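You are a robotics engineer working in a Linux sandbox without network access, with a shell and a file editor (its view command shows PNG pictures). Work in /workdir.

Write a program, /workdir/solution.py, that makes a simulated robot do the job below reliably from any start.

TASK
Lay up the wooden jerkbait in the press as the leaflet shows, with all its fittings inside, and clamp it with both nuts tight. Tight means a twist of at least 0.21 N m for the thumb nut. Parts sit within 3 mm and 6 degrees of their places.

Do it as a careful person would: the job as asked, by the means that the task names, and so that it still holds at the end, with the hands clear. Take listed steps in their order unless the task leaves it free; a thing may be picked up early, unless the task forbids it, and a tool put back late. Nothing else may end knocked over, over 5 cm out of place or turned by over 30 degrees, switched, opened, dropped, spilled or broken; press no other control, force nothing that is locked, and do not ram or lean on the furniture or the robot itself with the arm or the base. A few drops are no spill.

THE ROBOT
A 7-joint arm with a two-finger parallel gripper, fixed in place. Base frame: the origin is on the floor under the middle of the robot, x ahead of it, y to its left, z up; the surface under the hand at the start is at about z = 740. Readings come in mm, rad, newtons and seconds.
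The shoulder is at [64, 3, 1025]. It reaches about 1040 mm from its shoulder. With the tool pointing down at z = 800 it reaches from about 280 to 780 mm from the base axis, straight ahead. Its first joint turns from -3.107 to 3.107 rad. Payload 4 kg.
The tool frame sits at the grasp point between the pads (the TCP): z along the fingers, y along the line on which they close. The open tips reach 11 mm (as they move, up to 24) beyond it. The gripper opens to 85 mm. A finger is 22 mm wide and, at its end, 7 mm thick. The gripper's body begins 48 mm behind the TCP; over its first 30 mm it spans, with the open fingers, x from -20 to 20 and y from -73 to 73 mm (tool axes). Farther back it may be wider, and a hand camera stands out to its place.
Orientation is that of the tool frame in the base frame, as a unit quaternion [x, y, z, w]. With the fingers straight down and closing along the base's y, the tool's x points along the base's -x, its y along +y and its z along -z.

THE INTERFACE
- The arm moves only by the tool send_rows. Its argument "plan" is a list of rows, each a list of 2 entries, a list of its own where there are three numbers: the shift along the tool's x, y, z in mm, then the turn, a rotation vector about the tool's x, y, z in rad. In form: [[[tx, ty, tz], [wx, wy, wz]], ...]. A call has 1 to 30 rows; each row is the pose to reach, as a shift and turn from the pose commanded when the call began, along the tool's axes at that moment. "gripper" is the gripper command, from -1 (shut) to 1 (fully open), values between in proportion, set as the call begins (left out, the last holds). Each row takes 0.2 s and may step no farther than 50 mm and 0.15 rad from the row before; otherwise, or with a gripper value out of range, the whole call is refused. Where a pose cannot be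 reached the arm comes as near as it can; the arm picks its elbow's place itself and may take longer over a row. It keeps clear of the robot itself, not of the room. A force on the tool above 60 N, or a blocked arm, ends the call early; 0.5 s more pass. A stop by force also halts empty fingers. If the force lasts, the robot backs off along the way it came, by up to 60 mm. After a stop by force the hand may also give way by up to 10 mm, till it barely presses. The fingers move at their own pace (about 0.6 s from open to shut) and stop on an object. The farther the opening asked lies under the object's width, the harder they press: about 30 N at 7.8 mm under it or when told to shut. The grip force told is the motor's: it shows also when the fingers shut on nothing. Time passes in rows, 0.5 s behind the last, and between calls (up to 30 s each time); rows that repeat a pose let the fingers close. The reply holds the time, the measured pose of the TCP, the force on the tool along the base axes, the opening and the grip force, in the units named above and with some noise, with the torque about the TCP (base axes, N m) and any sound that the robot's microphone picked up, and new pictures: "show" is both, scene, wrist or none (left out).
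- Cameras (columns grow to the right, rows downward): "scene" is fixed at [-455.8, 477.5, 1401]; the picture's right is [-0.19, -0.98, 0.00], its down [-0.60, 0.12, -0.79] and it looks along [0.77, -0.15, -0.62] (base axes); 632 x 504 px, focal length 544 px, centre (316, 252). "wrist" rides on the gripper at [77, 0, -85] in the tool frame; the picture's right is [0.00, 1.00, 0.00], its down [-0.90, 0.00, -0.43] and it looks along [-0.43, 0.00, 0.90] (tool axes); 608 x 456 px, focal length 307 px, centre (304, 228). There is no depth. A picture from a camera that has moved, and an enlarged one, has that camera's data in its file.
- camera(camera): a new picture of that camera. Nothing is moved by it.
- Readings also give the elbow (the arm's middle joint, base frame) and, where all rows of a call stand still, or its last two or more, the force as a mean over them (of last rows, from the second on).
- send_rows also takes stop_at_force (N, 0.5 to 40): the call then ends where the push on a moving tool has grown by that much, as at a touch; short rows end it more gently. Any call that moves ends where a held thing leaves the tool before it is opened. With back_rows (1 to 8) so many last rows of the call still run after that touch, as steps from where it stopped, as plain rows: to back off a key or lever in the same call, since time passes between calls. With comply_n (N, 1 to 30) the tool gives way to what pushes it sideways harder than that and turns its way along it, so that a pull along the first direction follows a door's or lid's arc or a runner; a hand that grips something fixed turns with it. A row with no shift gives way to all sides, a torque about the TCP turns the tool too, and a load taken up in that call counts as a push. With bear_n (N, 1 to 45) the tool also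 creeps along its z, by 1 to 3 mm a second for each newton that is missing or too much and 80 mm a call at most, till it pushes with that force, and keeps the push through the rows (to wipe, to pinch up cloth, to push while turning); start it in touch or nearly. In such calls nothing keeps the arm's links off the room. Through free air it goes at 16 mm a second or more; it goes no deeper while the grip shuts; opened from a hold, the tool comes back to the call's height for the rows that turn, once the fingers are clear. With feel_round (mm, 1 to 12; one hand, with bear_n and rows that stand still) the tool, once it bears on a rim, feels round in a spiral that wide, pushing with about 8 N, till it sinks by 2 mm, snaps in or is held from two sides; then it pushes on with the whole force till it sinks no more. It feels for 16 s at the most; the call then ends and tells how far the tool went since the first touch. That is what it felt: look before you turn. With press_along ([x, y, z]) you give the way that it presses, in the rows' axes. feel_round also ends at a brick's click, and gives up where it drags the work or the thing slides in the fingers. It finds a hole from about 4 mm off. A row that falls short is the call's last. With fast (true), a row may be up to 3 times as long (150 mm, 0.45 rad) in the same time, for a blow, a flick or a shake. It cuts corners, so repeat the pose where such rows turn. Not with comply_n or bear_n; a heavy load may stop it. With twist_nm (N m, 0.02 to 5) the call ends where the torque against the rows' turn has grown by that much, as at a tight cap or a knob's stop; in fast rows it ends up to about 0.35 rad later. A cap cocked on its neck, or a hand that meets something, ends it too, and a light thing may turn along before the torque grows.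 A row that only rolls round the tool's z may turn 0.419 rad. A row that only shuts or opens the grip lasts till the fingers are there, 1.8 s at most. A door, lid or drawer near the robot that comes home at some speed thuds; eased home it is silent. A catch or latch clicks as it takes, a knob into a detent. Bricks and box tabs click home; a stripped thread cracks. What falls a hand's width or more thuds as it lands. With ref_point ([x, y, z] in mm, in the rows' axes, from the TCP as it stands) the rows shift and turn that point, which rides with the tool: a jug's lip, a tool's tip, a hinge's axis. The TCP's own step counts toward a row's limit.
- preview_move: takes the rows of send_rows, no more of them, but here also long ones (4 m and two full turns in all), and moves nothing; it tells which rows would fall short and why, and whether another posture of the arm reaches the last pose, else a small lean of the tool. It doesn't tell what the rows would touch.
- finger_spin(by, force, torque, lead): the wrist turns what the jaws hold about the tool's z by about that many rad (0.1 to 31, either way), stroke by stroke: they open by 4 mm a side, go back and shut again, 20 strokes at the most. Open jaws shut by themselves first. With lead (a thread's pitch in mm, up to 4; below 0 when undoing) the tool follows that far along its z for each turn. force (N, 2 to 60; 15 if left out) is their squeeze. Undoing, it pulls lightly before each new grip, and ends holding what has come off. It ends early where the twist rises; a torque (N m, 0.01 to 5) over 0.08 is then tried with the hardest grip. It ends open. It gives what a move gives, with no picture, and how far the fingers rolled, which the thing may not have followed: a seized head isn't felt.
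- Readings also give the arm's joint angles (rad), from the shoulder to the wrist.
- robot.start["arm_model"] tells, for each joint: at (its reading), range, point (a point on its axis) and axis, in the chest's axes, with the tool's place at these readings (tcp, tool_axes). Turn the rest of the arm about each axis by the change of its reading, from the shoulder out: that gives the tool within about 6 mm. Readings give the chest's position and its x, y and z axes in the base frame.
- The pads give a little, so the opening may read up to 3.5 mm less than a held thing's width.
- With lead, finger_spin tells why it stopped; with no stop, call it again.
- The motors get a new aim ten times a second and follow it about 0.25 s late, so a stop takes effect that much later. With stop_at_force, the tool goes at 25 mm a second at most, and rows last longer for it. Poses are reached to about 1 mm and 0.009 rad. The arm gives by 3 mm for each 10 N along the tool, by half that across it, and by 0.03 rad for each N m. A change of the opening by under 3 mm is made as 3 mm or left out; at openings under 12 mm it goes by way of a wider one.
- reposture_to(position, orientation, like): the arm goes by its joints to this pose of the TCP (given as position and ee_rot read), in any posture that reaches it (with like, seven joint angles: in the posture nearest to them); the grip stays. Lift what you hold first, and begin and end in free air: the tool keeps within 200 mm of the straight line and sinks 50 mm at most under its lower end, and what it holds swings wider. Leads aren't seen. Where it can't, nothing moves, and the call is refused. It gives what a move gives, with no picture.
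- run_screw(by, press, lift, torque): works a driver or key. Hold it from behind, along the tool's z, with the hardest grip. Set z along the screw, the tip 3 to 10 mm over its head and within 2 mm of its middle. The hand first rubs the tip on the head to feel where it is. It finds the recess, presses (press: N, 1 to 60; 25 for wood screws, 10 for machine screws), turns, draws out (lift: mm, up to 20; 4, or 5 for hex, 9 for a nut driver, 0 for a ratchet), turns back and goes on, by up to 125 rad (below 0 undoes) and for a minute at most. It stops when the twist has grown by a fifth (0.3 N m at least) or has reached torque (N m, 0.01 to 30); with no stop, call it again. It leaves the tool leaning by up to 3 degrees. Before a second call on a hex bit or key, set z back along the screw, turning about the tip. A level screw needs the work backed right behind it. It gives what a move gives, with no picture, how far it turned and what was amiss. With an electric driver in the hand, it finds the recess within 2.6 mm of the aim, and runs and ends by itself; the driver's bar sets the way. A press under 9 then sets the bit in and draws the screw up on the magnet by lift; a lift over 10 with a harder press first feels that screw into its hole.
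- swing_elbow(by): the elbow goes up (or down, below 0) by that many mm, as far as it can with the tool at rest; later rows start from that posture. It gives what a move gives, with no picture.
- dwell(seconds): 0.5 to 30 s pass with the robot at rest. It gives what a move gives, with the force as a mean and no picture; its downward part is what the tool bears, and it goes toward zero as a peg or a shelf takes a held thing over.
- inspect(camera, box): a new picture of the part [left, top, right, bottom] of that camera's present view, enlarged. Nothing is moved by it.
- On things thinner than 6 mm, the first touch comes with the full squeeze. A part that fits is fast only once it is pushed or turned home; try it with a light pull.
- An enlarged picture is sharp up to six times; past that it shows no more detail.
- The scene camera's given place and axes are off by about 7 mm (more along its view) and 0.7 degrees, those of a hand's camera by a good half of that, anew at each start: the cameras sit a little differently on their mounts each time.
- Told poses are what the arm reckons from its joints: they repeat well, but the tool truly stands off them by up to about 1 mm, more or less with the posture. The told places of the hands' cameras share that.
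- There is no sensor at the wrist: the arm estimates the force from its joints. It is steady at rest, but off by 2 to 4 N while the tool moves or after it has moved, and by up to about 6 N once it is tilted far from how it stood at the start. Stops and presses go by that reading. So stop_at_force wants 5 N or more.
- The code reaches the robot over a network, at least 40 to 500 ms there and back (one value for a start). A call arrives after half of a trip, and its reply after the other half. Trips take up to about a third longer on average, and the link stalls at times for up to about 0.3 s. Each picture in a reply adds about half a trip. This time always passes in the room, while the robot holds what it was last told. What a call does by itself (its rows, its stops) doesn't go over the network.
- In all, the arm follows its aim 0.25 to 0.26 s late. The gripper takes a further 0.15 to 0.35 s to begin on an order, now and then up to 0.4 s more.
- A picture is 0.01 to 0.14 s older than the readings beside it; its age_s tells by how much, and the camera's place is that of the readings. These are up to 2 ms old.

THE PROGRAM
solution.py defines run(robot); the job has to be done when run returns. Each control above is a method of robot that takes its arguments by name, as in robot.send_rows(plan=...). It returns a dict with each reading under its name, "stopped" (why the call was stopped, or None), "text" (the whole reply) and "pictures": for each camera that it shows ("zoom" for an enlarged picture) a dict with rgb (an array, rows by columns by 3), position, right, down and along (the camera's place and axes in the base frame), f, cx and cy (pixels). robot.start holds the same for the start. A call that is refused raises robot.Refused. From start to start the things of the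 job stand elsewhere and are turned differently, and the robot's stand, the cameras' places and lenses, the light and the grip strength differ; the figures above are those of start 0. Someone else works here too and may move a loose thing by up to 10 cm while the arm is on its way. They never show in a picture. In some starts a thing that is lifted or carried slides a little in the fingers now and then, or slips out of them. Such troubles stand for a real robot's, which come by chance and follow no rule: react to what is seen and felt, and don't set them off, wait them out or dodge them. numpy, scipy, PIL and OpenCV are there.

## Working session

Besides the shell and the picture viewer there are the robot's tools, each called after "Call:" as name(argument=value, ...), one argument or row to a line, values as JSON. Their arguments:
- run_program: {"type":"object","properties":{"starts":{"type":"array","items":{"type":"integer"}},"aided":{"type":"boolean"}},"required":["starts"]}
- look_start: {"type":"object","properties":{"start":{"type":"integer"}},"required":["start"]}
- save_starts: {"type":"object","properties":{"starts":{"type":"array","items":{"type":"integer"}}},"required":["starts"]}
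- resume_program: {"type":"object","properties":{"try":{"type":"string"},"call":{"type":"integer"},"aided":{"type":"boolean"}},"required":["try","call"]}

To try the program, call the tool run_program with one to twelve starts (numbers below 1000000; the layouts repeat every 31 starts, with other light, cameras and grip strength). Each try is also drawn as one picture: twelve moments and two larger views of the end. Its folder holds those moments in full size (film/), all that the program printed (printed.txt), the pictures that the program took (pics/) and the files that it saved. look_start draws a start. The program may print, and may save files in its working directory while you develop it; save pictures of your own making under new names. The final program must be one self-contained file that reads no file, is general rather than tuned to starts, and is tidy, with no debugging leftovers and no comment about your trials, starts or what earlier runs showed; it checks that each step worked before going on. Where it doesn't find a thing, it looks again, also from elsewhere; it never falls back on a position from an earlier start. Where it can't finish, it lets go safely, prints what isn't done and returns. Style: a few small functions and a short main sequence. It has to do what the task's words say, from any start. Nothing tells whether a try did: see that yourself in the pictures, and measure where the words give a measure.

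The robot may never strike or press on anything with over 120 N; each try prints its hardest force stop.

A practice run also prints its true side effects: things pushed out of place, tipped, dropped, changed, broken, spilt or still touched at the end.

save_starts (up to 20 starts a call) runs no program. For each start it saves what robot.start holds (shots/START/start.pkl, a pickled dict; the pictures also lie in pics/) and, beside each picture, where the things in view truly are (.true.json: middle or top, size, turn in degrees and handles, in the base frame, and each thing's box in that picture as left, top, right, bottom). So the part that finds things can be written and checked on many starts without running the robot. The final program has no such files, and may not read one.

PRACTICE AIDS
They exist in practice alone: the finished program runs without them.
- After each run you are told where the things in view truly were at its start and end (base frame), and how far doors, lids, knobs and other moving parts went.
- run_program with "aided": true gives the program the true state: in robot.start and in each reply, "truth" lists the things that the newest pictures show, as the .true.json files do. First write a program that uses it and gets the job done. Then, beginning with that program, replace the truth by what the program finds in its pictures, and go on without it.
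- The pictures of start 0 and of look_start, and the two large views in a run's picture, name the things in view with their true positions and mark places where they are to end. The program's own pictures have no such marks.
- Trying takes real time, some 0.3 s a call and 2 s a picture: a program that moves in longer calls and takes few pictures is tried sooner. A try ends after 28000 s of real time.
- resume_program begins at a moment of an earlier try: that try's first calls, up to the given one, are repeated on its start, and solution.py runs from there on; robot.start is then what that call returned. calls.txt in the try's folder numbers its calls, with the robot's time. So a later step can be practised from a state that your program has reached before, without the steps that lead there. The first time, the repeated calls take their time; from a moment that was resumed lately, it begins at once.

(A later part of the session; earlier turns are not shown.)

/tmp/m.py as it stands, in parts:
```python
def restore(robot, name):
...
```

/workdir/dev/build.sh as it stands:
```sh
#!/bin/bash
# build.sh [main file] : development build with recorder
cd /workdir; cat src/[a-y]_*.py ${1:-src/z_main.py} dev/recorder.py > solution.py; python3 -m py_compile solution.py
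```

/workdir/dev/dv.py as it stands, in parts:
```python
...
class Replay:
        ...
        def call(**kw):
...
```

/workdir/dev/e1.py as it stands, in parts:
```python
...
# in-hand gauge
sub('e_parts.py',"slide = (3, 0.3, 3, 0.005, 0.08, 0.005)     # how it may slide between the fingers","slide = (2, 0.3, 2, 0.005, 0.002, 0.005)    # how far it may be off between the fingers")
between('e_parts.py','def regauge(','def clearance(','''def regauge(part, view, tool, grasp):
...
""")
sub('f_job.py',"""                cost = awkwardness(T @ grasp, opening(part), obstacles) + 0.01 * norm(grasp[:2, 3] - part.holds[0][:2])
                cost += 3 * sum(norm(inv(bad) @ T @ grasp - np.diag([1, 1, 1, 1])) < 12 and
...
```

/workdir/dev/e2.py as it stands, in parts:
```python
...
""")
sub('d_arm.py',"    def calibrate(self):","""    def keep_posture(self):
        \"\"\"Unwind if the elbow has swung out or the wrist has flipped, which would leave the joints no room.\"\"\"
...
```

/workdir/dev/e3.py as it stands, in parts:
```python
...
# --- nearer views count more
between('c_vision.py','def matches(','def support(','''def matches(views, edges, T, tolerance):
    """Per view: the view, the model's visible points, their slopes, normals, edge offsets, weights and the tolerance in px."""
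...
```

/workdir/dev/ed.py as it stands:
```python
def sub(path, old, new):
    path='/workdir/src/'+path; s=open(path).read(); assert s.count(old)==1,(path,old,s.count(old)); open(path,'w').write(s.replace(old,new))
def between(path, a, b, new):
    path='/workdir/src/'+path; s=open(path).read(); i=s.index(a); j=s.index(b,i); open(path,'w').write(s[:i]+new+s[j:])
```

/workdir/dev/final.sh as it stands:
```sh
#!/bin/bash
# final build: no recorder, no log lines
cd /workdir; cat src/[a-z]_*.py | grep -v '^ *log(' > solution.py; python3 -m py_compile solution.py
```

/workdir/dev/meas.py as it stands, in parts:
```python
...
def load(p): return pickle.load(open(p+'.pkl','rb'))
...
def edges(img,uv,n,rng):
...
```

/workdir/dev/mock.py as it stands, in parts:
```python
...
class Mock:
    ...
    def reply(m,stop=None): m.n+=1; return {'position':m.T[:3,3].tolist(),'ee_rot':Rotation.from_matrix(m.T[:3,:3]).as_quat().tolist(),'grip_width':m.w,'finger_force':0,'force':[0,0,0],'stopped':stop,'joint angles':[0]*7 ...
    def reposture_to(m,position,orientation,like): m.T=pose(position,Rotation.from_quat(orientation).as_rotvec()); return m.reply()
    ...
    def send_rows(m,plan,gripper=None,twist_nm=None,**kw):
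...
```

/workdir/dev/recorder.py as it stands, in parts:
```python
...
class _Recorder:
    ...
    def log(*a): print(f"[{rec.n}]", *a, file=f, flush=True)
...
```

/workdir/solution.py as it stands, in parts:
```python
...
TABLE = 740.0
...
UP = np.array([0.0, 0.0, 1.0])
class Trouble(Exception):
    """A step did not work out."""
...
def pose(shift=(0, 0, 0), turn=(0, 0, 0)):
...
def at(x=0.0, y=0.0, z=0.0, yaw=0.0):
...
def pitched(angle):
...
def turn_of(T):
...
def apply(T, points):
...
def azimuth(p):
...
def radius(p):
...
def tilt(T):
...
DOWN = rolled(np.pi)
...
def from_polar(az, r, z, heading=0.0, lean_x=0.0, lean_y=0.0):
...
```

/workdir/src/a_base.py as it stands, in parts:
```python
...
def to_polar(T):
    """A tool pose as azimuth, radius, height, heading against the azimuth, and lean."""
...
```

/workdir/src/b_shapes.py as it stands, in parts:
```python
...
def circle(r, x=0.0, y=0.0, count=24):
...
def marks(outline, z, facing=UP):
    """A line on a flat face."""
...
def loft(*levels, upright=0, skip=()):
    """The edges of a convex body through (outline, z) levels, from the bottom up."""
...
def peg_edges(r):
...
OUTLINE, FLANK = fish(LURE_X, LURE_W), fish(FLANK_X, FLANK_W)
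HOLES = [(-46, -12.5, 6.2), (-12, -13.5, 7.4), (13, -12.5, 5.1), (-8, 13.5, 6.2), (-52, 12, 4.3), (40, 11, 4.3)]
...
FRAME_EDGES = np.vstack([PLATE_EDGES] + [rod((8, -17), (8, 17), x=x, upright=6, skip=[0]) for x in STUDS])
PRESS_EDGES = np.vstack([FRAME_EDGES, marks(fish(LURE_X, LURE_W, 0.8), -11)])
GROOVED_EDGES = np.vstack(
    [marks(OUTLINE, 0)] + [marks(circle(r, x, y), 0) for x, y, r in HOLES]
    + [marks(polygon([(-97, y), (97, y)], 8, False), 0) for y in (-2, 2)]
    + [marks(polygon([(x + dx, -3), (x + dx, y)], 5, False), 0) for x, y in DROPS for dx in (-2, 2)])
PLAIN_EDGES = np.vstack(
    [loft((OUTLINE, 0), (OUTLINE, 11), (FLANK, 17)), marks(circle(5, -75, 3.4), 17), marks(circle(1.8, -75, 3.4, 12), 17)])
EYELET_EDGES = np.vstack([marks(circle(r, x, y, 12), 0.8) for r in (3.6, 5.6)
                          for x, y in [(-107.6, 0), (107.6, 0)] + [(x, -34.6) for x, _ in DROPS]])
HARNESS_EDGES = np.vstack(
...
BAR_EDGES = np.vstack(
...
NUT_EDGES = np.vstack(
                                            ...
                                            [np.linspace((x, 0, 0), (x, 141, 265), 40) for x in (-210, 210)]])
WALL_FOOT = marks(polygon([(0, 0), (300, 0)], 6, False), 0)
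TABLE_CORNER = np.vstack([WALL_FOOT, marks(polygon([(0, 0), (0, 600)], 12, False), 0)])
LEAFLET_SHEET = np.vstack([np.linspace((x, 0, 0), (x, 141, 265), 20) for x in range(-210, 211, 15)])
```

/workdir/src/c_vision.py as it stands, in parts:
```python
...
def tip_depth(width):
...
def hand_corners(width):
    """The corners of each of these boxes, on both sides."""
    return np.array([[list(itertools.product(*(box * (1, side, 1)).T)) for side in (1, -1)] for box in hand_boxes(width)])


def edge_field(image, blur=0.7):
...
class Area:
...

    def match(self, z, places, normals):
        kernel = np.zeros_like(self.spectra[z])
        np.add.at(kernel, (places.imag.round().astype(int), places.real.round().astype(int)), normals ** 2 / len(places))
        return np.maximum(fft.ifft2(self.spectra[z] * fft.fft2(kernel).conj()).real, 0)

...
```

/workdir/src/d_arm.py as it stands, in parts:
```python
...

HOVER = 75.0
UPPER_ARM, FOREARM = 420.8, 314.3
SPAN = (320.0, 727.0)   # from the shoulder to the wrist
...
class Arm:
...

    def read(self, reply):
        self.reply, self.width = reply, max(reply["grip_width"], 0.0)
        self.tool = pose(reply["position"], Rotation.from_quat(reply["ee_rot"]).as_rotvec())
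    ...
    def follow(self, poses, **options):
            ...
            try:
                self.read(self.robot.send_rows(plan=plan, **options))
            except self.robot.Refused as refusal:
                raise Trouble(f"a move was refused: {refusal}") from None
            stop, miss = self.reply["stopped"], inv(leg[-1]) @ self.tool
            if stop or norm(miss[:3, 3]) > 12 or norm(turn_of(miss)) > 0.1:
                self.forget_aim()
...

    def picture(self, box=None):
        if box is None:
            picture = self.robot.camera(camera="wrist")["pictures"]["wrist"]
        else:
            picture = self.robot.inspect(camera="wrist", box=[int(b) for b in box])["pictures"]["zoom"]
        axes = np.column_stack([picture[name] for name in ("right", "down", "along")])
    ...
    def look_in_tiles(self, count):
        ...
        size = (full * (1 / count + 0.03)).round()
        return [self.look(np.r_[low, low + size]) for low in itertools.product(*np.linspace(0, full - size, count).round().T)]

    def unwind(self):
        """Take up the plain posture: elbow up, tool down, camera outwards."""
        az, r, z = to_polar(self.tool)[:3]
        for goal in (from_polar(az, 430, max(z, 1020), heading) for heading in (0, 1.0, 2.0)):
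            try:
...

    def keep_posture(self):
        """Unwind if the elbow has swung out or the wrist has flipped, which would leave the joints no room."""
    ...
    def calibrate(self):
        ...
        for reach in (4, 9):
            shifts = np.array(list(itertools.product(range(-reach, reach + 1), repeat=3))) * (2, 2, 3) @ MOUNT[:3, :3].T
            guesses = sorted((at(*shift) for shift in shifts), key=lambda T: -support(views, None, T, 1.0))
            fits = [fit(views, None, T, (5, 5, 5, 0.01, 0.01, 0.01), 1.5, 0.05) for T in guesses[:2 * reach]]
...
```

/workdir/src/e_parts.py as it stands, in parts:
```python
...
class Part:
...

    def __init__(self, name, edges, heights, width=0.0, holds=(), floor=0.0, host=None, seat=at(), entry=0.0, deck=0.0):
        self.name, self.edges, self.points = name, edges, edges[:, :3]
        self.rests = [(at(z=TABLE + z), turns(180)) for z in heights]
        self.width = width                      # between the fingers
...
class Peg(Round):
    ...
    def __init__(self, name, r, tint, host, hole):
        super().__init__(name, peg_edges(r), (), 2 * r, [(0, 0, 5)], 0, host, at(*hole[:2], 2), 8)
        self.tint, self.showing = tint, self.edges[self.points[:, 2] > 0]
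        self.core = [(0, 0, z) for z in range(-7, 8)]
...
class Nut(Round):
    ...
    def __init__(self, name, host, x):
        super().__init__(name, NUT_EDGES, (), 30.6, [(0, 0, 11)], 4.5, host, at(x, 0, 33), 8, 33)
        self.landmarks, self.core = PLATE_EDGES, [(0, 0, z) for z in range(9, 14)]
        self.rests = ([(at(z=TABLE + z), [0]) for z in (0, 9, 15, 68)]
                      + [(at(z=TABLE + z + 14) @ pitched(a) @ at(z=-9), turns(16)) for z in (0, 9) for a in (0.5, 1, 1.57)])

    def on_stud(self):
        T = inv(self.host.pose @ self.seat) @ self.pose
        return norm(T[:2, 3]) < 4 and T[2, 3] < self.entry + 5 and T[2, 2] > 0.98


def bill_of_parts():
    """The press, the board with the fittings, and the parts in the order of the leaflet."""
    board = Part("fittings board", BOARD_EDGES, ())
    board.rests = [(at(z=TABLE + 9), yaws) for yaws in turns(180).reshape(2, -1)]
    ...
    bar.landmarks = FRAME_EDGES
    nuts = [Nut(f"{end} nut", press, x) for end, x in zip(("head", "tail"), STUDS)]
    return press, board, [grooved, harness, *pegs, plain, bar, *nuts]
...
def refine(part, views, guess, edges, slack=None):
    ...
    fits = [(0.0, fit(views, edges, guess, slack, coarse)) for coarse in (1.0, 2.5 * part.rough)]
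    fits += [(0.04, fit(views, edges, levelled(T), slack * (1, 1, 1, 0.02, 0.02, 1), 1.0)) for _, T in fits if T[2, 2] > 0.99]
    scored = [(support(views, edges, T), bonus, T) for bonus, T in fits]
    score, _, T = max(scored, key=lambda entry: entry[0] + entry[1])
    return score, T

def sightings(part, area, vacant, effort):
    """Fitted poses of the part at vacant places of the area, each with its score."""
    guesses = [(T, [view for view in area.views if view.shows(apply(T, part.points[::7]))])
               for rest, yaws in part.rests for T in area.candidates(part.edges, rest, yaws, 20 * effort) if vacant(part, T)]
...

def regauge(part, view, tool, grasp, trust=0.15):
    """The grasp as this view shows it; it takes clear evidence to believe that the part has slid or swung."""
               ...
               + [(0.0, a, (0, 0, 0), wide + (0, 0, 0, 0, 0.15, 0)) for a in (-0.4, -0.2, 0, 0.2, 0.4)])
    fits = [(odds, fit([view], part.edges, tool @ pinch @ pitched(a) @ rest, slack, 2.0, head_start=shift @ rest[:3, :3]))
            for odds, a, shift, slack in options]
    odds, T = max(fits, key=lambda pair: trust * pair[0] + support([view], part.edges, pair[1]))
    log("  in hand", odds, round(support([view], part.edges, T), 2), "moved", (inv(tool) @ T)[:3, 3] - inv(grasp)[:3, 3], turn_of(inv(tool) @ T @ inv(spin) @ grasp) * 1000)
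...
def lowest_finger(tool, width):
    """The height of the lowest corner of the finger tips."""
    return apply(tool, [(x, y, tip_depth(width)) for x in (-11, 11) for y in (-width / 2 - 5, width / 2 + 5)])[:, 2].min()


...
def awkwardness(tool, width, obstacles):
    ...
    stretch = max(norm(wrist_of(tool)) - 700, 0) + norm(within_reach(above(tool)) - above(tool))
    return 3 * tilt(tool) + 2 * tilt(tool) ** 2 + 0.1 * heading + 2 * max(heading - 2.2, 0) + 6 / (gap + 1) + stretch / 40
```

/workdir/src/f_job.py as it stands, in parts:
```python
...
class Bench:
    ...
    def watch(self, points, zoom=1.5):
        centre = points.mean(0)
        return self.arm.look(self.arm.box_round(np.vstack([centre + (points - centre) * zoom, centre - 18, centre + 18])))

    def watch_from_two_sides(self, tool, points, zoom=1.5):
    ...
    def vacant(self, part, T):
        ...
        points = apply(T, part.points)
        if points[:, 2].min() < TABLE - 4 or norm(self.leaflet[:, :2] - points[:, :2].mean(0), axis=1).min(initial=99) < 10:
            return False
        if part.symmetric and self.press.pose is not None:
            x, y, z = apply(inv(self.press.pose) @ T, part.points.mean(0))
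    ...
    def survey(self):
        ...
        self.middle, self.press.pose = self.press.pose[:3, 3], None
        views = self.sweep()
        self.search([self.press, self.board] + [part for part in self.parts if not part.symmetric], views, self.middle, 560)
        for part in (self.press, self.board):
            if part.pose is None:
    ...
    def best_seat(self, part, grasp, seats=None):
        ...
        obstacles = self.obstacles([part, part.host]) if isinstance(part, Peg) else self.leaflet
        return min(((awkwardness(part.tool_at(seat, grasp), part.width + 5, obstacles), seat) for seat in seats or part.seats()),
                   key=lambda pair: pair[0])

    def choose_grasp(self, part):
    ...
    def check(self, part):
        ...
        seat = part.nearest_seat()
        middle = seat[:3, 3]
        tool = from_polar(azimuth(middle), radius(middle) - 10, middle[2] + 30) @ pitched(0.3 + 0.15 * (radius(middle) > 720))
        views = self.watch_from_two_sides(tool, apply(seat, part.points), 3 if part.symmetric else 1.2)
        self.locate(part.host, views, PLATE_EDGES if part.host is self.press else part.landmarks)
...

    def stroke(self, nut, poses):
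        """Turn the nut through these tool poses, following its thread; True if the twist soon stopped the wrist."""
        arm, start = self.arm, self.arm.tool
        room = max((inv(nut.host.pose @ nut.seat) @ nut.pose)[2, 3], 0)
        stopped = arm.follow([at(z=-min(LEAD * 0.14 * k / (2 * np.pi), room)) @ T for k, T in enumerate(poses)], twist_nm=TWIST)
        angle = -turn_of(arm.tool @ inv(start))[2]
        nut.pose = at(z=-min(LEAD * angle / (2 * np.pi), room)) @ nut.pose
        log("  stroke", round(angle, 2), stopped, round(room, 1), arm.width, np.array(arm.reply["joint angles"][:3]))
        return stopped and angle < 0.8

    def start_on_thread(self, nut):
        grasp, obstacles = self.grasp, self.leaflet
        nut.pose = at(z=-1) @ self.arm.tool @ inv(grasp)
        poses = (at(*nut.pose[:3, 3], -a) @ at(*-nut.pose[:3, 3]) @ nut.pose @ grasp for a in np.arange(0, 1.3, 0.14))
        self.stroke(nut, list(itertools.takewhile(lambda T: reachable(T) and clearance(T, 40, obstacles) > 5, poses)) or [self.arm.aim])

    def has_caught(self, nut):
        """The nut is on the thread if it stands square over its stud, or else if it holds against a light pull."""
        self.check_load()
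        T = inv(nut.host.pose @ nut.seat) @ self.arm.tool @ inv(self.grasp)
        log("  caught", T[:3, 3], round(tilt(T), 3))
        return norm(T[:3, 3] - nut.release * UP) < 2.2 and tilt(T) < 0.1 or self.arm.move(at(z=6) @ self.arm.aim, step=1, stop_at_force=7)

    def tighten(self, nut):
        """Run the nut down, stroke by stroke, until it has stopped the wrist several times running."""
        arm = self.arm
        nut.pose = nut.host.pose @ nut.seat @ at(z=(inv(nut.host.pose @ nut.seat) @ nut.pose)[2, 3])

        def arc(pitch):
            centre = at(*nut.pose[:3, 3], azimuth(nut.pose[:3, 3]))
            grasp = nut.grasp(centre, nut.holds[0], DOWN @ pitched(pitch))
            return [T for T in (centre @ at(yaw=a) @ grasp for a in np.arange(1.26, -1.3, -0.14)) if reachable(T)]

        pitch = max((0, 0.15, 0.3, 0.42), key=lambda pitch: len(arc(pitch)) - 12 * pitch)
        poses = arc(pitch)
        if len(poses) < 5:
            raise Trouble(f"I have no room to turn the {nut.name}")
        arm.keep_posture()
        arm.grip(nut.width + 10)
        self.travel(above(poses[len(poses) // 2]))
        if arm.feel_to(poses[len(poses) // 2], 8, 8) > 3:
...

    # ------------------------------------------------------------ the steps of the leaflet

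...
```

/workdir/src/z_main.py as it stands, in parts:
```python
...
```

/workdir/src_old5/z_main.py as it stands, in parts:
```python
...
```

```bash
cd /workdir; rm -rf src_old6; cp -r src src_old6; cd dev; python3 - <<'E'
from ed import *
sub('b_shapes.py','''PLAIN_EDGES = np.vstack(
    [loft((OUTLINE, 0), (OUTLINE, 11), (FLANK, 17)), marks(circle(5, -75, 3.4), 17), marks(circle(1.8, -75, 3.4, 12), 17)])
''','''PLAIN_EDGES = np.vstack([loft((OUTLINE, 0), (OUTLINE, 11), (FLANK, 17)),
                         marks(circle(5, -75, 3.4), 17), marks(circle(1.8, -75, 3.4, 12), 17)])
''')
sub('b_shapes.py','''LEAFLET_SHEET = np.vstack([np.linspace((x, 0, 0), (x, 141, 265), 20) for x in range(-210, 211, 15)])
''','')
sub('b_shapes.py','''WALL_FOOT = ''','''LEAFLET_SHEET = np.vstack([np.linspace((x, 0, 0), (x, 141, 265), 20) for x in range(-210, 211, 15)])
WALL_FOOT = ''')
sub('c_vision.py','''    return np.array([[list(itertools.product(*(box * (1, side, 1)).T)) for side in (1, -1)] for box in hand_boxes(width)])
''','''    return np.array([[list(itertools.product(*(box * (1, side, 1)).T)) for side in (1, -1)]
                     for box in hand_boxes(width)])
''')
sub('c_vision.py','''        np.add.at(kernel, (places.imag.round().astype(int), places.real.round().astype(int)), normals ** 2 / len(places))
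''','''        cells = places.imag.round().astype(int), places.real.round().astype(int)
        np.add.at(kernel, cells, normals ** 2 / len(places))
''')
sub('c_vision.py','''    def match(self, z, places, normals):
''','''    def match(self, z, places, normals):
        """How well these edge points match the plan at height z, for every shift."""
''')
sub('d_arm.py','''        return [self.look(np.r_[low, low + size]) for low in itertools.product(*np.linspace(0, full - size, count).round().T)]
''','''        corners = itertools.product(*np.linspace(0, full - size, count).round().T)
        return [self.look(np.r_[low, low + size]) for low in corners]
''')
sub('d_arm.py','''    def read(self, reply):
''','''    def call(self, control, **arguments):
        try:
            return control(**arguments)
        except self.robot.Refused as refusal:
            raise Trouble(f"the robot refuses: {refusal}") from None

    def read(self, reply):
''')
sub('d_arm.py','''            try:
                self.read(self.robot.send_rows(plan=plan, **options))
            except self.robot.Refused as refusal:
                raise Trouble(f"a move was refused: {refusal}") from None
''','''            self.read(self.call(self.robot.send_rows, plan=plan, **options))
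''')
sub('d_arm.py','self.robot.camera(camera="wrist")','self.call(self.robot.camera, camera="wrist")')
sub('d_arm.py','self.robot.inspect(camera="wrist", box','self.call(self.robot.inspect, camera="wrist", box')
sub('d_arm.py','''    def picture(self, box=None):
''','''    def picture(self, box=None):
        """A wrist picture; its axes also tell the tool's turn more finely than the readings do."""
''')
between('d_arm.py','''        for goal in (from_polar(az, 430''','''    def keep_posture''','''        for heading in (0, 1.0, 2.0):
            goal = from_polar(az, 430, max(z, 1020), heading)
            quaternion = Rotation.from_matrix(goal[:3, :3]).as_quat().tolist()
            with contextlib.suppress(self.robot.Refused):
                self.read(self.robot.reposture_to(position=goal[:3, 3].tolist(), orientation=quaternion,
                                                  like=[az, 0.3, 0, 1.5, 0, 1.3, heading]))
                return self.forget_aim()

''')
sub('d_arm.py','''            shifts = np.array(list(itertools.product(range(-reach, reach + 1), repeat=3))) * (2, 2, 3) @ MOUNT[:3, :3].T
''','''            steps = np.array(list(itertools.product(range(-reach, reach + 1), repeat=3)))
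            shifts = steps * (2, 2, 3) @ MOUNT[:3, :3].T
''')
sub('e_parts.py','''    def __init__(self, name, edges, heights, width=0.0, holds=(), floor=0.0, host=None, seat=at(), entry=0.0, deck=0.0):
        self.name, self.edges, self.points = name, edges, edges[:, :3]
''','''    def __init__(self, name, edges, heights=(), width=0.0, holds=(), floor=0.0,
                 host=None, seat=at(), entry=0.0, deck=0.0):
        self.name, self.edges, self.points = name, edges, edges[:, :3]
''')
sub('e_parts.py','''        super().__init__(name, peg_edges(r), (), 2 * r, [(0, 0, 5)], 0, host, at(*hole[:2], 2), 8)
''','''        super().__init__(name, peg_edges(r), width=2 * r, holds=[(0, 0, 5)], host=host, seat=at(*hole[:2], 2), entry=8)
''')
sub('e_parts.py','''        super().__init__(name, NUT_EDGES, (), 30.6, [(0, 0, 11)], 4.5, host, at(x, 0, 33), 8, 33)
''','''        super().__init__(name, NUT_EDGES, width=30.6, holds=[(0, 0, 11)], floor=4.5,
                         host=host, seat=at(x, 0, 33), entry=8, deck=33)
''')
sub('e_parts.py','''        self.rests = ([(at(z=TABLE + z), [0]) for z in (0, 9, 15, 68)]
                      + [(at(z=TABLE + z + 14) @ pitched(a) @ at(z=-9), turns(16)) for z in (0, 9) for a in (0.5, 1, 1.57)])

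    def on_stud(self):
        T = inv(self.host.pose @ self.seat) @ self.pose
        return''','''        self.rests = ([(at(z=TABLE + z), [0]) for z in (0, 9, 15, 68)]
                      + [(at(z=TABLE + z + 14) @ pitched(a) @ at(z=-9), turns(16))
                         for z in (0, 9) for a in (0.5, 1, 1.57)])

    def over_seat(self):
        return inv(self.host.pose @ self.seat) @ self.pose

    def on_stud(self):
        T = self.over_seat()
        return''')
between('e_parts.py','''    board = Part("fittings board"''','''    nuts = [Nut''','''    board = Part("fittings board", BOARD_EDGES)
    board.rests = [(at(z=TABLE + 9), yaws) for yaws in turns(180).reshape(2, -1)]
    press = Part("press", PRESS_EDGES, heights=[32])
    press.least = 0.3
    grooved = Part("grooved half", GROOVED_EDGES, heights=[22], width=53.6, floor=-9.5,
                   holds=[(x, 0, -3) for x in (-10, -25, 0)], host=press, entry=6, deck=-11)
    harness = Harness("wire harness", HARNESS_EDGES, heights=[22, 6, 32], width=2, floor=-3.5,
                      holds=[(x, 0, 0) for x in (2, -46, 50)], host=grooved, seat=at(z=-2), entry=4, deck=0.6)
    harness.showing = EYELET_EDGES
    grey, beech, red = (-0.2, 0.33), (0.4, 0.7), (0.75, 3.0)
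    pegs = [Peg(name, hole[2] - gap, tint, grooved, hole) for (name, gap, tint), hole in zip(
        [("medium weight", 0.4, grey), ("large weight", 0.4, grey), ("small weight", 0.4, grey),
         ("rattle", 0.4, red), ("head dowel", 0.3, beech), ("tail dowel", 0.3, beech)], HOLES)]
    plain = Part("plain half", PLAIN_EDGES, heights=[6], width=53.6, floor=2.5,
                 holds=[(x, 0, 9) for x in (-5, 3, -22)], host=grooved, entry=12)
    bar = Bar("clamp bar", BAR_EDGES, heights=[12], width=28, floor=3,
              holds=[(x, 0, 11) for x in (55, -55, 70, -70, 40, -40)], host=press, seat=at(z=17), entry=24, deck=17)
    bar.landmarks = FRAME_EDGES
''')
sub('e_parts.py','''    fits += [(0.04, fit(views, edges, levelled(T), slack * (1, 1, 1, 0.02, 0.02, 1), 1.0)) for _, T in fits if T[2, 2] > 0.99]
''','''    fits += [(0.04, fit(views, edges, levelled(T), slack * (1, 1, 1, 0.02, 0.02, 1), 1.0))
             for _, T in fits if T[2, 2] > 0.99]
''')
between('e_parts.py','''    guesses = [(T, [view for view in area.views''','''def regauge''','''    poses = [T for rest, yaws in part.rests for T in area.candidates(part.edges, rest, yaws, 20 * effort)]
    guesses = [(T, [view for view in area.views if view.shows(apply(T, part.points[::7]))])
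               for T in poses if vacant(part, T)]
    guesses.sort(key=lambda guess: -likeness(part, guess[1], guess[0], part.rough))
    tried, most = [], (12 if part.symmetric else 6) * effort
    for T, views in guesses:
        if len(tried) < most and count_near(T, tried) < 2 + effort:
            tried.append(T[:3, 3])
            T = fit(views, part.edges, T, part.slack, 2 * part.rough)
            score = likeness(part, views, T, 0.25 * part.rough) * (1 if len(views) > 1 else 0.7)
            yield score - 0.1 * min(count_near(T, part.misses), 3), T, part


''')
sub('e_parts.py','''def sightings(''','''def count_near(T, places):
    return sum(norm(T[:2, 3] - place[:2]) < 8 for place in places)


def sightings(''')
sub('e_parts.py','''    fits = [(odds, fit([view], part.edges, tool @ pinch @ pitched(a) @ rest, slack, 2.0, head_start=shift @ rest[:3, :3]))
            for odds, a, shift, slack in options]
''','''    fits = [(odds, fit([view], part.edges, tool @ pinch @ pitched(swing) @ rest, slack, 2.0,
                       head_start=shift @ rest[:3, :3])) for odds, swing, shift, slack in options]
''')
sub('e_parts.py','''    return apply(tool, [(x, y, tip_depth(width)) for x in (-11, 11) for y in (-width / 2 - 5, width / 2 + 5)])[:, 2].min()
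''','''    corners = [(x, side * (width / 2 + 5), tip_depth(width)) for x in (-11, 11) for side in (-1, 1)]
    return apply(tool, corners)[:, 2].min()
''')
sub('e_parts.py','''    return 3 * tilt(tool) + 2 * tilt(tool) ** 2 + 0.1 * heading + 2 * max(heading - 2.2, 0) + 6 / (gap + 1) + stretch / 40
''','''    leaning, winding = 3 * tilt(tool) + 2 * tilt(tool) ** 2, 0.1 * heading + 2 * max(heading - 2.2, 0)
    return leaning + winding + 6 / (gap + 1) + stretch / 40
''')
sub('f_job.py','''        centre = points.mean(0)
        return self.arm.look(self.arm.box_round(np.vstack([centre + (points - centre) * zoom, centre - 18, centre + 18])))
''','''        """An enlarged view of these points and what is round them."""
        centre = points.mean(0)
        box = self.arm.box_round(np.vstack([centre + (points - centre) * zoom, centre - 18, centre + 18]))
        return self.arm.look(box)
''')
sub('f_job.py','''        if points[:, 2].min() < TABLE - 4 or norm(self.leaflet[:, :2] - points[:, :2].mean(0), axis=1).min(initial=99) < 10:
            return False
''','''        on_leaflet = (norm(self.leaflet[:, :2] - points[:, :2].mean(0), axis=1) < 10).any()
        if on_leaflet or points[:, 2].min() < TABLE - 4:
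            return False
''')
sub('f_job.py','''        views = self.sweep()
        self.search([self.press, self.board] + [part for part in self.parts if not part.symmetric], views, self.middle, 560)
''','''        views, large = self.sweep(), [part for part in self.parts if not part.symmetric]
        self.search([self.press, self.board, *large], views, self.middle, 560)
''')
sub('f_job.py','''        return min(((awkwardness(part.tool_at(seat, grasp), part.width + 5, obstacles), seat) for seat in seats or part.seats()),
                   key=lambda pair: pair[0])
''','''        options = [(awkwardness(part.tool_at(seat, grasp), part.width + 5, obstacles), seat)
                   for seat in seats or part.seats()]
        return min(options, key=lambda option: option[0])
''')
sub('f_job.py','''        middle = seat[:3, 3]
        tool = from_polar(azimuth(middle), radius(middle) - 10, middle[2] + 30) @ pitched(0.3 + 0.15 * (radius(middle) > 720))
''','''        az, r = azimuth(seat[:3, 3]), radius(seat[:3, 3])
        tool = from_polar(az, r - 10, seat[2, 3] + 30) @ pitched(0.45 if r > 720 else 0.3)
''')
between('f_job.py','''    def stroke(self, nut, poses):''','''    # ------------------------------------------------------------ the steps of''','''    def stroke(self, nut, poses):
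        """Turn the nut through these tool poses, following its thread; True if the twist soon stopped the wrist."""
        arm, start, room = self.arm, self.arm.tool, max(nut.over_seat()[2, 3], 0)

        def sunk(angle):
            return at(z=-min(LEAD * angle / (2 * np.pi), room))

        stopped = arm.follow([sunk(k * NOTCH) @ T for k, T in enumerate(poses)], twist_nm=TWIST)
        angle = -turn_of(arm.tool @ inv(start))[2]
        nut.pose = sunk(angle) @ nut.pose
        log("  stroke", round(angle, 2), stopped, round(room, 1), arm.width, np.array(arm.reply["joint angles"][:3]))
        return stopped and angle < 0.8

    def start_on_thread(self, nut):
        """Give the nut its first turn, as far as the hand is free to."""
        nut.pose = at(z=-1) @ self.arm.tool @ inv(self.grasp)
        centre, tool = nut.pose[:3, 3], nut.pose @ self.grasp
        poses = (at(*centre, -k * NOTCH) @ at(*-centre) @ tool for k in range(10))
        free = itertools.takewhile(lambda T: reachable(T) and clearance(T, 40, self.leaflet) > 5, poses)
        self.stroke(nut, list(free) or [self.arm.aim])

    def has_caught(self, nut):
        """The nut is on the thread if it stands square on its stud, or else if it holds against a light pull."""
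        self.check_load()
        nut.pose = self.arm.tool @ inv(self.grasp)
        square = norm(nut.over_seat()[:3, 3] - nut.release * UP) < 2.2 and tilt(nut.pose) < 0.1
        log("  caught", nut.over_seat()[:3, 3], round(tilt(nut.pose), 3))
        return square or self.arm.move(at(z=6) @ self.arm.aim, step=1, stop_at_force=7)

    def swing_to(self, poses, goal):
        """Go along an arc of poses, from the nearest one to the one with this index."""
        here = int(np.argmin([norm(turn_of(inv(T) @ self.arm.aim)) for T in poses]))
        way = np.linspace(here, goal, abs(goal - here) + 1).round().astype(int)
        self.arm.follow([poses[k] for k in (*way, goal)])

    def tighten(self, nut):
        """Run the nut down, stroke by stroke, until it has stopped the wrist several times running."""
        arm = self.arm
        nut.pose = nut.host.pose @ nut.seat @ at(z=nut.over_seat()[2, 3])
        pitch = max((0, 0.15, 0.3, 0.42), key=lambda pitch: len(nut.arc(pitch)) - 12 * pitch)
        poses = nut.arc(pitch)
        if len(poses) < 5:
            raise Trouble(f"I have no room to turn the {nut.name}")
        arm.keep_posture()
        arm.grip(nut.width + 10)
        self.travel(above(poses[len(poses) // 2]))
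        if arm.feel_to(poses[len(poses) // 2], 8, 8) > 3:
            raise Trouble(f"the fingers don't get down beside the {nut.name}")
        stalls = 0
        for _ in range(25 + 400 // len(poses)):
            poses = nut.arc(pitch)
            self.swing_to(poses, 0)
            arm.grip(0)
            if not self.grips(nut):
                raise Trouble(f"the {nut.name} is not on its stud")
            stalls = stalls + 1 if self.stroke(nut, poses) else 0
            arm.grip(nut.width + 10)
            if stalls == STALLS:
                self.swing_to(poses, len(poses) // 2)
                return arm.move(above(arm.aim), step=25)
        raise Trouble(f"the {nut.name} doesn't get tight")

''')
sub('e_parts.py','''    def over_seat(self):
''','''    def arc(self, pitch):
        """The tool poses within reach for one clockwise stroke, with the hand pitched this much."""
        centre = at(*self.pose[:3, 3], azimuth(self.pose[:3, 3]))
        grasp = self.grasp(centre, self.holds[0], DOWN @ pitched(pitch))
        return [T for T in (centre @ at(yaw=k * NOTCH) @ grasp for k in range(9, -10, -1)) if reachable(T)]

    def over_seat(self):
''')
sub('d_arm.py','''HOVER = 75.0
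''','''HOVER = 75.0            # how far back the hand stands to look
NOTCH = 0.14            # the turn of the wrist in one row
''')
E
cd ..; dev/final.sh; grep -n '.\{121,\}' solution.py; python3 - <<'E'
import ast,re
s=open('/workdir/solution.py').read(); t=ast.parse(s)
names=set()
for n in ast.walk(t):
    if isinstance(n,(ast.FunctionDef,ast.ClassDef)): names.add(n.name)
    if isinstance(n,ast.Name) and isinstance(n.ctx,ast.Store): names.add(n.id)
    if isinstance(n,ast.Attribute) and isinstance(n.ctx,ast.Store): names.add(n.attr)
    if isinstance(n,ast.alias): names.add(n.asname or n.name)
print([n for n in names if len(re.findall(r'\b%s\b'%n,s))<2])
for f in ast.walk(t):
    if isinstance(f,ast.FunctionDef):
        st={n.id for n in ast.walk(f) if isinstance(n,ast.Name) and isinstance(n.ctx,ast.Store)}; ld={n.id for n in ast.walk(f) if isinstance(n,ast.Name) and isinstance(n.ctx,ast.Load)}
        if st-ld-{'_'}: print(f.name,st-ld)
E
cat dev/replay.py; grep -h "not where I expected" runs/0{17,18,21,27,28,29,30}_*/log.txt | sed 's/.*TROUBLE the //; s/ is not.*//' | sort | uniq -c
```

```text
[]
unwind {'r'}
from dv import *
import dv
exec(open('/workdir/src/z_main.py').read(),dv.__dict__)
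def replay(name,stop=None,first=0):
    rp=Replay(name,stop); dv.log=lambda *a: rp.n>=first and print(f'[{rp.n}]',*a)
    box={}; init=dv.Bench.__init__
    def grab(self,r): box['b']=self; init(self,r)
    dv.Bench.__init__=grab
    try: dv.run(rp)
    except rp.End as e: print(e)
    dv.Bench.__init__=init
    return box['b']
if __name__=='__main__':
    replay(sys.argv[1],None,int(sys.argv[2]) if len(sys.argv)>2 else 0)
      1 clamp bar
     15 grooved half
      1 head dowel
      8 head nut
      2 large weight
      3 medium weight
      4 plain half
      3 rattle
      1 small weight
      4 tail nut
      3 wire harness
```

```bash
cd /workdir/dev; python3 - <<'E'
from ed import *
sub('d_arm.py','        az, r, z = to_polar(self.tool)[:3]\n','        az, _, z = to_polar(self.tool)[:3]\n')
E
cat > t_eq.py <<'E'
from dv import *
import dv
exec(open('/workdir/src/z_main.py').read(),dv.__dict__)
dv.log=lambda *a:None
if len(sys.argv)>2: dv.Bench.has_caught=lambda s,n:True
rp=Replay(sys.argv[1]); worst=[0,0]; ga=Replay.__getattr__
def wrap_(s,name):
    c=ga(s,name)
    def call(**kw):
        k0=s.R[s.n][1] if s.n<len(s.R) else {}
        for k in kw:
            if k in('plan','position','box','gripper'):
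                d=abs(np.subtract(kw[k],k0[k])).max() if k in k0 and np.shape(kw[k])==np.shape(k0[k]) else 99
                if d>worst[0]: worst[:]=d,s.n+1
        return c(**kw)
    return call
Replay.__getattr__=wrap_
try: dv.run(rp)
except rp.End as e: print(e)
print(sys.argv[1],rp.n,len(rp.R),worst)
E
python3 t_eq.py 030_start222 x & python3 t_eq.py 030_start134 x; wait
```

```text
The jerkbait is laid up and both nuts are tight.
030_start134 683 683 [99, 564]
The jerkbait is laid up and both nuts are tight.
030_start222 802 802 [np.float64(4.547473508864641e-13), 562]
```

```bash
cd /workdir; grep -B3 -A3 "^\[56[2-6]\]" runs/030_start134/log.txt | cut -c1-120 | head -20; python3 - <<'E'
import pickle,numpy as np
f=open('/workdir/runs/030_start134/rec.pkl','rb'); pickle.load(f)
for i in range(1,567):
    n,k,r=pickle.load(f)
    if i>=562: print(i,n,{a:(len(b) if a=='plan' else b) for a,b in k.items()})
E
```

```text
[559]   in hand 1.0 0.46 moved [-0.02  0.02 -0.03] [ 0.41 -6.1  -0.  ]
[559]   host press 0.57 0.03 shift [0.   0.01 0.01] at [339.97 373.81 772.68] tilt 0.0
[561]   feel None short 0.23 [-1.5, -1.4, 0.6]
[562]   stroke 1.26 False 6.2 27.8 [1.21 0.53 0.01]
[568]   host press 0.37 0.45 shift [ 0.68 -0.2  -0.61] at [340.65 373.61 772.07] tilt 0.0
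[568]   confirm tail nut 0.81 shift [-0.34 -0.3   0.1 ] at [206.73 394.1  812.8 ] tilt 0.0 colour 0.0
[568] CHECK tail nut 7.74 [0.48 0.05 7.73]
562 send_rows {'plan': 10, 'twist_nm': 0.3}
563 send_rows {'plan': 1, 'gripper': -0.1623529411764706}
564 send_rows {'plan': 8}
565 send_rows {'plan': 12}
566 inspect {'camera': 'wrist', 'box': [82, 99, 297, 260]}
```

```bash
cd /workdir/dev; grep "\] pick\|CHECK" ../runs/030_start139/log.txt | cut -c1-40 | tr '\n' ';'; for c in 230 383; do python3 state.py 030_start139 $c | tail -1 | grep -o "True_\?, True" | wc -l & done; wait
```

```text
[70] pick grooved half [  1.43 614.43 77;[100] CHECK grooved half 1.22 [-0.64  0.;[100] pick wire harness [  1.24 749.59 7;[130] CHECK wire harness 0.72 [ 0.51  0.;[130] pick medium weight [  0.46 588.99 ;[161] CHECK medium weight 0.27 [ 0.14 -0;[161] pick large weight [  0.26 664.03 7;[192] CHECK large weight 0.29 [0.06 0.28;[192] pick small weight [  0.31 635.46 7;[223] CHECK small weight 0.39 [ 0.15  0.;[223] pick rattle [  0.45 694.09 782.54 ;[254] CHECK rattle 0.56 [-0.4  -0.37  0.;[254] pick head dowel [  0.21 629.27 784;[285] CHECK head dowel 0.41 [-0.36 -0.14;[285] pick tail dowel [  0.36 637.49 783;[316] CHECK tail dowel 0.21 [ 0.01 -0.21;[316] pick plain half [  1.32 682.6  772;[346] CHECK plain half 0.83 [-0.22  0.23;[346] pick clamp bar [  0.21 732.78 784.;[376] CHECK clamp bar 0.74 [0.01 0.39 0.;[376] pick head nut [  0.45 639.13 776.9;[407] CHECK head nut 6.44 [-0.17 -0.03  ;[496] CHECK head nut 0.79 [-0.09  0.03 -;[496] pick tail nut [  0.38 685.6  777.5;[527] CHECK tail nut 6.48 [ 0.15 -0.04  ;[616] CHECK tail nut 0.84 [ 0.01 -0.01 -;5
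10
```

```bash
cd /workdir/dev; python3 state.py 030_start139 223 | tail -1 | cut -c1-50; (sed '/^def run/,$d' m_resume.py; cat <<'E'
def run(robot):
    bench = restore(robot, "030_start139_223"); rng = np.random.default_rng(1)
    for part in [p for p in bench.parts if not p.placed]:
        c = bench.press.pose[:3, 3]; a = rng.uniform(0, 6.3); d = rng.uniform(40, 100)
        bench.shift_press(at(*(c + (d * np.cos(a), d * np.sin(a), 0)), rng.uniform(-.3, .3)) @ at(*-c))
        log("SHIFT", part.name, bench.press.pose[:3, 3] - c)
        bench.persist(bench.install, part, attempts=3)
    bench.withdraw()
E
) > /tmp/m.py; ./build.sh /tmp/m.py
```

```text
[('grooved half', np.True_, True), ('wire harness'
```

Call:
resume_program(
  try="030_start139",
  call=223,
  aided=true,
)

```text
start 139: the program ran to its end; ended at 1153 s after 549 calls; force stops 0; side effects: none; picture: runs/034_start139/film.png
truly, at the start (base frame, mm): glue press middle [449.0, 366.0, 777.0], turned -137.0 degrees; grooved lure half middle [153.0, 600.0, 757.0], turned -60.0 degrees; wire harness middle [288.0, 704.0, 762.0], turned -51.0 degrees; large lead weight middle [702.0, 172.0, 759.0], turned 14.0 degrees; medium lead weight middle [589.0, 261.0, 761.0], turned -56.0 degrees; small lead weight middle [665.0, 196.0, 759.0], turned 136.0 degrees; red rattle middle [685.0, 302.0, 759.0], turned -23.0 degrees; beech dowel middle [656.0, 227.0, 759.0], turned -126.0 degrees; beech dowel middle [676.0, 133.0, 759.0], turned 52.0 degrees; plain lure half middle [232.0, 658.0, 757.0], turned -51.0 degrees; clamp bar middle [732.0, 125.0, 763.0], turned -148.0 degrees; thumb nut middle [635.0, 280.0, 757.0], turned -161.0 degrees; thumb nut middle [698.0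, 254.0, 757.0], turned -90.0 degrees; weights board middle [657.0, 205.0, 747.0], turned -56.0 degrees
truly, at the end (base frame, mm): glue press middle [449.0, 365.0, 777.0], turned -137.0 degrees; grooved lure half middle [450.0, 366.0, 763.0], turned -137.0 degrees; wire harness middle [438.0, 378.0, 770.0], turned -137.0 degrees; plain lure half middle [450.0, 366.0, 780.0], turned -137.0 degrees; clamp bar middle [449.0, 365.0, 797.0], turned -137.0 degrees; thumb nut middle [547.0, 458.0, 813.0], turned 175.0 degrees; thumb nut middle [350.0, 273.0, 813.0], turned -98.0 degrees; jerkbait board middle [236.0, 661.0, 750.0], turned -51.0 degrees
calls 549 cpu 28
```

```bash
cd /workdir; grep "SHIFT\|TROUBLE\|find\|found\|CHECK\|caught\|host.* 0\.[0-3]" runs/034_start139/log.txt | cut -c1-140 | head -70
```

```text
[1] SHIFT rattle [-96.69  -8.03   0.  ]
[19]   host grooved half 0.12 0.13 shift [0.18 0.14 0.05] at [353.15 357.57 773.24] tilt 0.0
[19] find press [352.12 357.59 773.78]
[34] found press 0.69 [449.05 365.25 771.92] 0.0
[38]   host grooved half 0.69 0.63 shift [-0.11  0.63  1.22] at [449.81 365.91 772.54] tilt 0.0
[42]   host grooved half 0.7 0.5 shift [ 0.   -0.01 -0.01] at [449.82 365.89 772.53] tilt 0.0
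[51]   host grooved half 0.68 0.64 shift [-0.22 -0.26 -0.8 ] at [449.59 365.63 771.73] tilt 0.0
[51] CHECK rattle 0.48 [-0.46  0.09  0.06]
[51] SHIFT head dowel [ 55.97 -17.73   0.  ]
[69]   host grooved half 0.13 0.13 shift [-2.93  2.53  0.13] at [502.63 350.4  771.86] tilt 0.0
[69] find press [504.7  347.88 772.33]
[84] found press 0.69 [448.64 365.34 772.07] 0.01
[88]   host grooved half 0.78 0.73 shift [0.26 0.54 0.92] at [449.76 365.9  772.39] tilt 0.0
[92]   host grooved half 0.79 0.53 shift [-0.   -0.01 -0.01] at [449.76 365.89 772.38] tilt 0.0
[101]   host grooved half 0.66 0.62 shift [-0.35 -0.24 -0.3 ] at [449.41 365.65 772.08] tilt 0.0
[101] CHECK head dowel 0.18 [0.09 0.11 0.12]
[101] SHIFT tail dowel [ 31.07 -56.58   0.  ]
[119]   host grooved half 0.14 0.11 shift [-0.91  0.7  -0.09] at [479.56 309.79 771.99] tilt 0.0
[119] find press [479.62 309.04 772.67]
[134] found press 0.69 [448.79 365.53 772.03] 0.01
[138]   host grooved half 0.72 0.65 shift [-0.11  0.34  0.79] at [449.55 365.88 772.23] tilt 0.0
[142]   host grooved half 0.74 0.56 shift [0.02 0.01 0.03] at [449.56 365.9  772.26] tilt 0.0
[151]   host grooved half 0.63 0.59 shift [ 0.   -0.4  -0.01] at [449.56 365.5  772.24] tilt 0.0
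[151] CHECK tail dowel 0.27 [-0.09 -0.26 -0.01]
[151] SHIFT plain half [83.93 14.72  0.  ]
[169]   host grooved half 0.1 0.11 shift [2.92 4.02 0.22] at [536.41 384.26 772.47] tilt 0.0
[169] find press [532.63 380.19 772.84]
[199] found press 0.73 [448.89 364.85 772.08] 0.01
[203]   host grooved half 0.67 0.65 shift [0.07 1.04 1.27] at [449.82 365.91 772.75] tilt 0.0
[207]   host grooved half 0.67 0.0 shift [0.   0.   0.02] at [449.82 365.92 772.76] tilt 0.0
[215]   host grooved half 0.08 0.09 shift [ 3.52 -0.41  0.45] at [453.35 365.51 773.21] tilt 0.0
[215] CHECK plain half 0.48 [-0.02 -0.42  0.19]
[215] SHIFT clamp bar [-42.35  76.34   0.  ]
[233]   host press 0.08 0.13 shift [-2.7  -6.37  0.02] at [403.9  435.86 773.37] tilt 0.0
[233] find press [406.61 442.24 773.35]
[248] found press 0.66 [449.5  365.33 771.81] 0.01
[252]   host press 0.68 0.61 shift [-0.43  0.   -0.3 ] at [449.07 365.34 771.51] tilt 0.0
[256]   host press 0.69 0.58 shift [-0.01 -0.04 -0.02] at [449.05 365.29 771.49] tilt 0.0
[264]   host press 0.46 0.46 shift [-0.26  0.63  0.21] at [448.79 365.93 771.7 ] tilt 0.0
[264] CHECK clamp bar 0.9 [0.01 0.63 0.36]
[264] SHIFT head nut [-46.11  13.49   0.  ]
[282]   host press 0.09 0.1 shift [ 0.63 -1.34 -0.16] at [403.31 378.07 771.54] tilt 0.0
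[282] find press [402.68 379.41 771.7 ]
[297] found press 0.55 [448.97 365.58 772.38] 0.01
[301]   host press 0.59 0.59 shift [-0.01 -0.25  0.22] at [448.96 365.33 772.6 ] tilt 0.0
[305]   host press 0.59 0.32 shift [ 0.04 -0.06  0.02] at [449.   365.27 772.63] tilt 0.0
[309]   caught [-0.06 -0.13  7.4 ] 0.007
[315]   host press 0.39 0.36 shift [-0.18 -0.52  0.08] at [448.82 364.75 772.71] tilt 0.0
[315] CHECK head nut 6.64 [-0.16 -0.04  6.64]
[404]   host press 0.57 0.52 shift [ 0.13  0.37 -0.1 ] at [448.95 365.12 772.61] tilt 0.0
[404] CHECK head nut 0.84 [-0.07 -0.01 -0.84]
[404] SHIFT tail nut [15.89 53.43  0.  ]
[422]   host press 0.08 0.07 shift [ 4.99 -3.81  0.2 ] at [469.83 414.73 772.8 ] tilt 0.0
[422] find press [464.84 418.55 772.61]
[437] found press 0.47 [449.46 365.58 771.87] 0.01
[441]   host press 0.56 0.52 shift [-0.2  -0.15  0.98] at [449.26 365.43 772.85] tilt 0.0
[445]   host press 0.54 0.04 shift [-0.17  0.28  0.3 ] at [449.09 365.71 773.15] tilt 0.0
[449]   caught [ 0.19 -0.22  6.65] 0.008
[455]   host press 0.4 0.34 shift [ 0.   -0.25 -0.14] at [449.09 365.46 773.01] tilt 0.0
[455] CHECK tail nut 6.47 [ 0.18 -0.01  6.46]
[548]   host press 0.54 0.47 shift [-0.69 -0.02 -0.26] at [448.4  365.44 772.75] tilt 0.0
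[548] CHECK tail nut 0.91 [ 0.06  0.01 -0.9 ]
```

```bash
cd /workdir; for d in runs/0{17,18,21,27,28,29,30}_*; do [ -f $d/log.txt ] && awk -v d=$(basename $d) -v e="$(grep -c 'laid up' $d/printed.txt)" '/\] (pick|place) /{s=$2" "$3" "$4} /left the tool|has left the fingers/{print d, s, "ok="e; getline; getline; print "    ", substr($0,1,80)}' $d/log.txt; done
```

```text
017_start58 place grooved half ok=1
     [81] found grooved half 0.86 [282.22 472.38 757.72] 0.02
018_start36 pick tail dowel ok=1
     [299] found tail dowel 0.54 [590.16 177.52 753.33] 1.56
018_start39 place rattle [ ok=1
     [342] TROUBLE I can't find the rattle
018_start50 place medium weight ok=0
     [139] found medium weight 0.51 [588.42 177.55 753.84] 1.57
021_start81 place wire harness ok=0
     [110] found wire harness 0.75 [269.99 544.91 749.52] 0.0
027_start112 place grooved half ok=1
     [82] found grooved half 0.91 [266.75 336.48 775.19] 0.27
028_start121 place wire harness ok=1
     [127] found wire harness 0.8 [319.56 551.24 748.09] 0.15
028_start33 place rattle [ ok=1
     [265] found rattle 0.6 [582.66 167.03 760.28] 0.01
028_start45 pick wire harness ok=1
     [126] found wire harness 0.73 [287.93 615.61 761.53] 0.02
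028_start57 place wire harness ok=1
     [127] found wire harness 0.75 [248.64 660.24 758.73] 0.08
028_start57 pick plain half ok=1
     [373] found plain half 0.77 [148.45 629.1  749.02] 0.0
028_start61 place head dowel ok=1
     [296] found head dowel 0.58 [541.42 244.78 751.31] 1.55
029_start152 place plain half ok=1
     [421] found plain half 0.62 [148.69 533.74 749.71] 0.02
029_start191 place wire harness ok=0
     [173] found wire harness 0.35 [641.41 592.42 767.77] 0.04
```

```bash
cd /workdir/dev; python3 - <<'E'
from ed import *
sub('e_parts.py','GROOVED_EDGES, heights=[22],','GROOVED_EDGES, heights=[22, 36],')
sub('e_parts.py','PLAIN_EDGES, heights=[6],','PLAIN_EDGES, heights=[6, 34],')
sub('e_parts.py','BAR_EDGES, heights=[12],','BAR_EDGES, heights=[12, 52],')
open('/workdir/src/z_main.py','w').write('''

def run(robot):
    bench = Bench(robot)
    grooved, *fittings, plain, bar, head_nut, tail_nut = bench.parts
    try:
        bench.persist(bench.survey, attempts=2)
        # The second pass over the fittings only looks, unless one of them has been disturbed.
        for part in [grooved, *fittings, *fittings[:-1], plain, bar, head_nut, tail_nut]:
            bench.persist(bench.install, part)
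        bench.persist(bench.tighten, head_nut, attempts=2)
        print("The jerkbait is laid up and both nuts are tight.")
    except Trouble as trouble:
        left = [part.name for part in bench.parts if not part.placed]
        print(f"Stopped: {trouble}. Not done: {', '.join(left) or 'the last check of the nuts'}.")
    bench.withdraw()
''')
E
cat > m_drop.py <<'E'

def run(robot):
    bench = Bench(robot); arm = bench.arm
    rng = np.random.default_rng(int(abs(robot.start["pictures"]["scene"]["position"][0]) * 100))
    bench.survey()
    follow, box = arm.follow, {}
    def dropping(poses, **options):
        if bench.held and box.get("rows") is not None and "gripper" not in options:
            if box["rows"] < len(poses):
                k, box["rows"] = box["rows"], None
                if k: follow(poses[:k])
                w = arm.width; log("DROP", bench.held.name, arm.tool[:3, 3])
                arm.grip(min(w + 14, 85)); follow([arm.aim] * 3); arm.grip(0)
                raise Trouble("test drop")
            box["rows"] -= len(poses)
        return follow(poses, **options)
    arm.follow = dropping
    finish = bench.finish
    bench.finish = lambda p: (bench.check(p) or p.on_stud()) if isinstance(p, Nut) else finish(p)
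    out = []
    for part in bench.parts:
        box["rows"] = int(rng.integers(4, 36))
        try: bench.persist(bench.install, part, attempts=5); out.append("+")
        except Trouble as e:
            out.append(f"[{part.name}]"); log("FAILED", part.name)
            if part.name in ("grooved half", "clamp bar", "plain half"): break
    print("".join(out)); bench.withdraw()
E
./build.sh dev/m_drop.py
```

```text
(no output)
```

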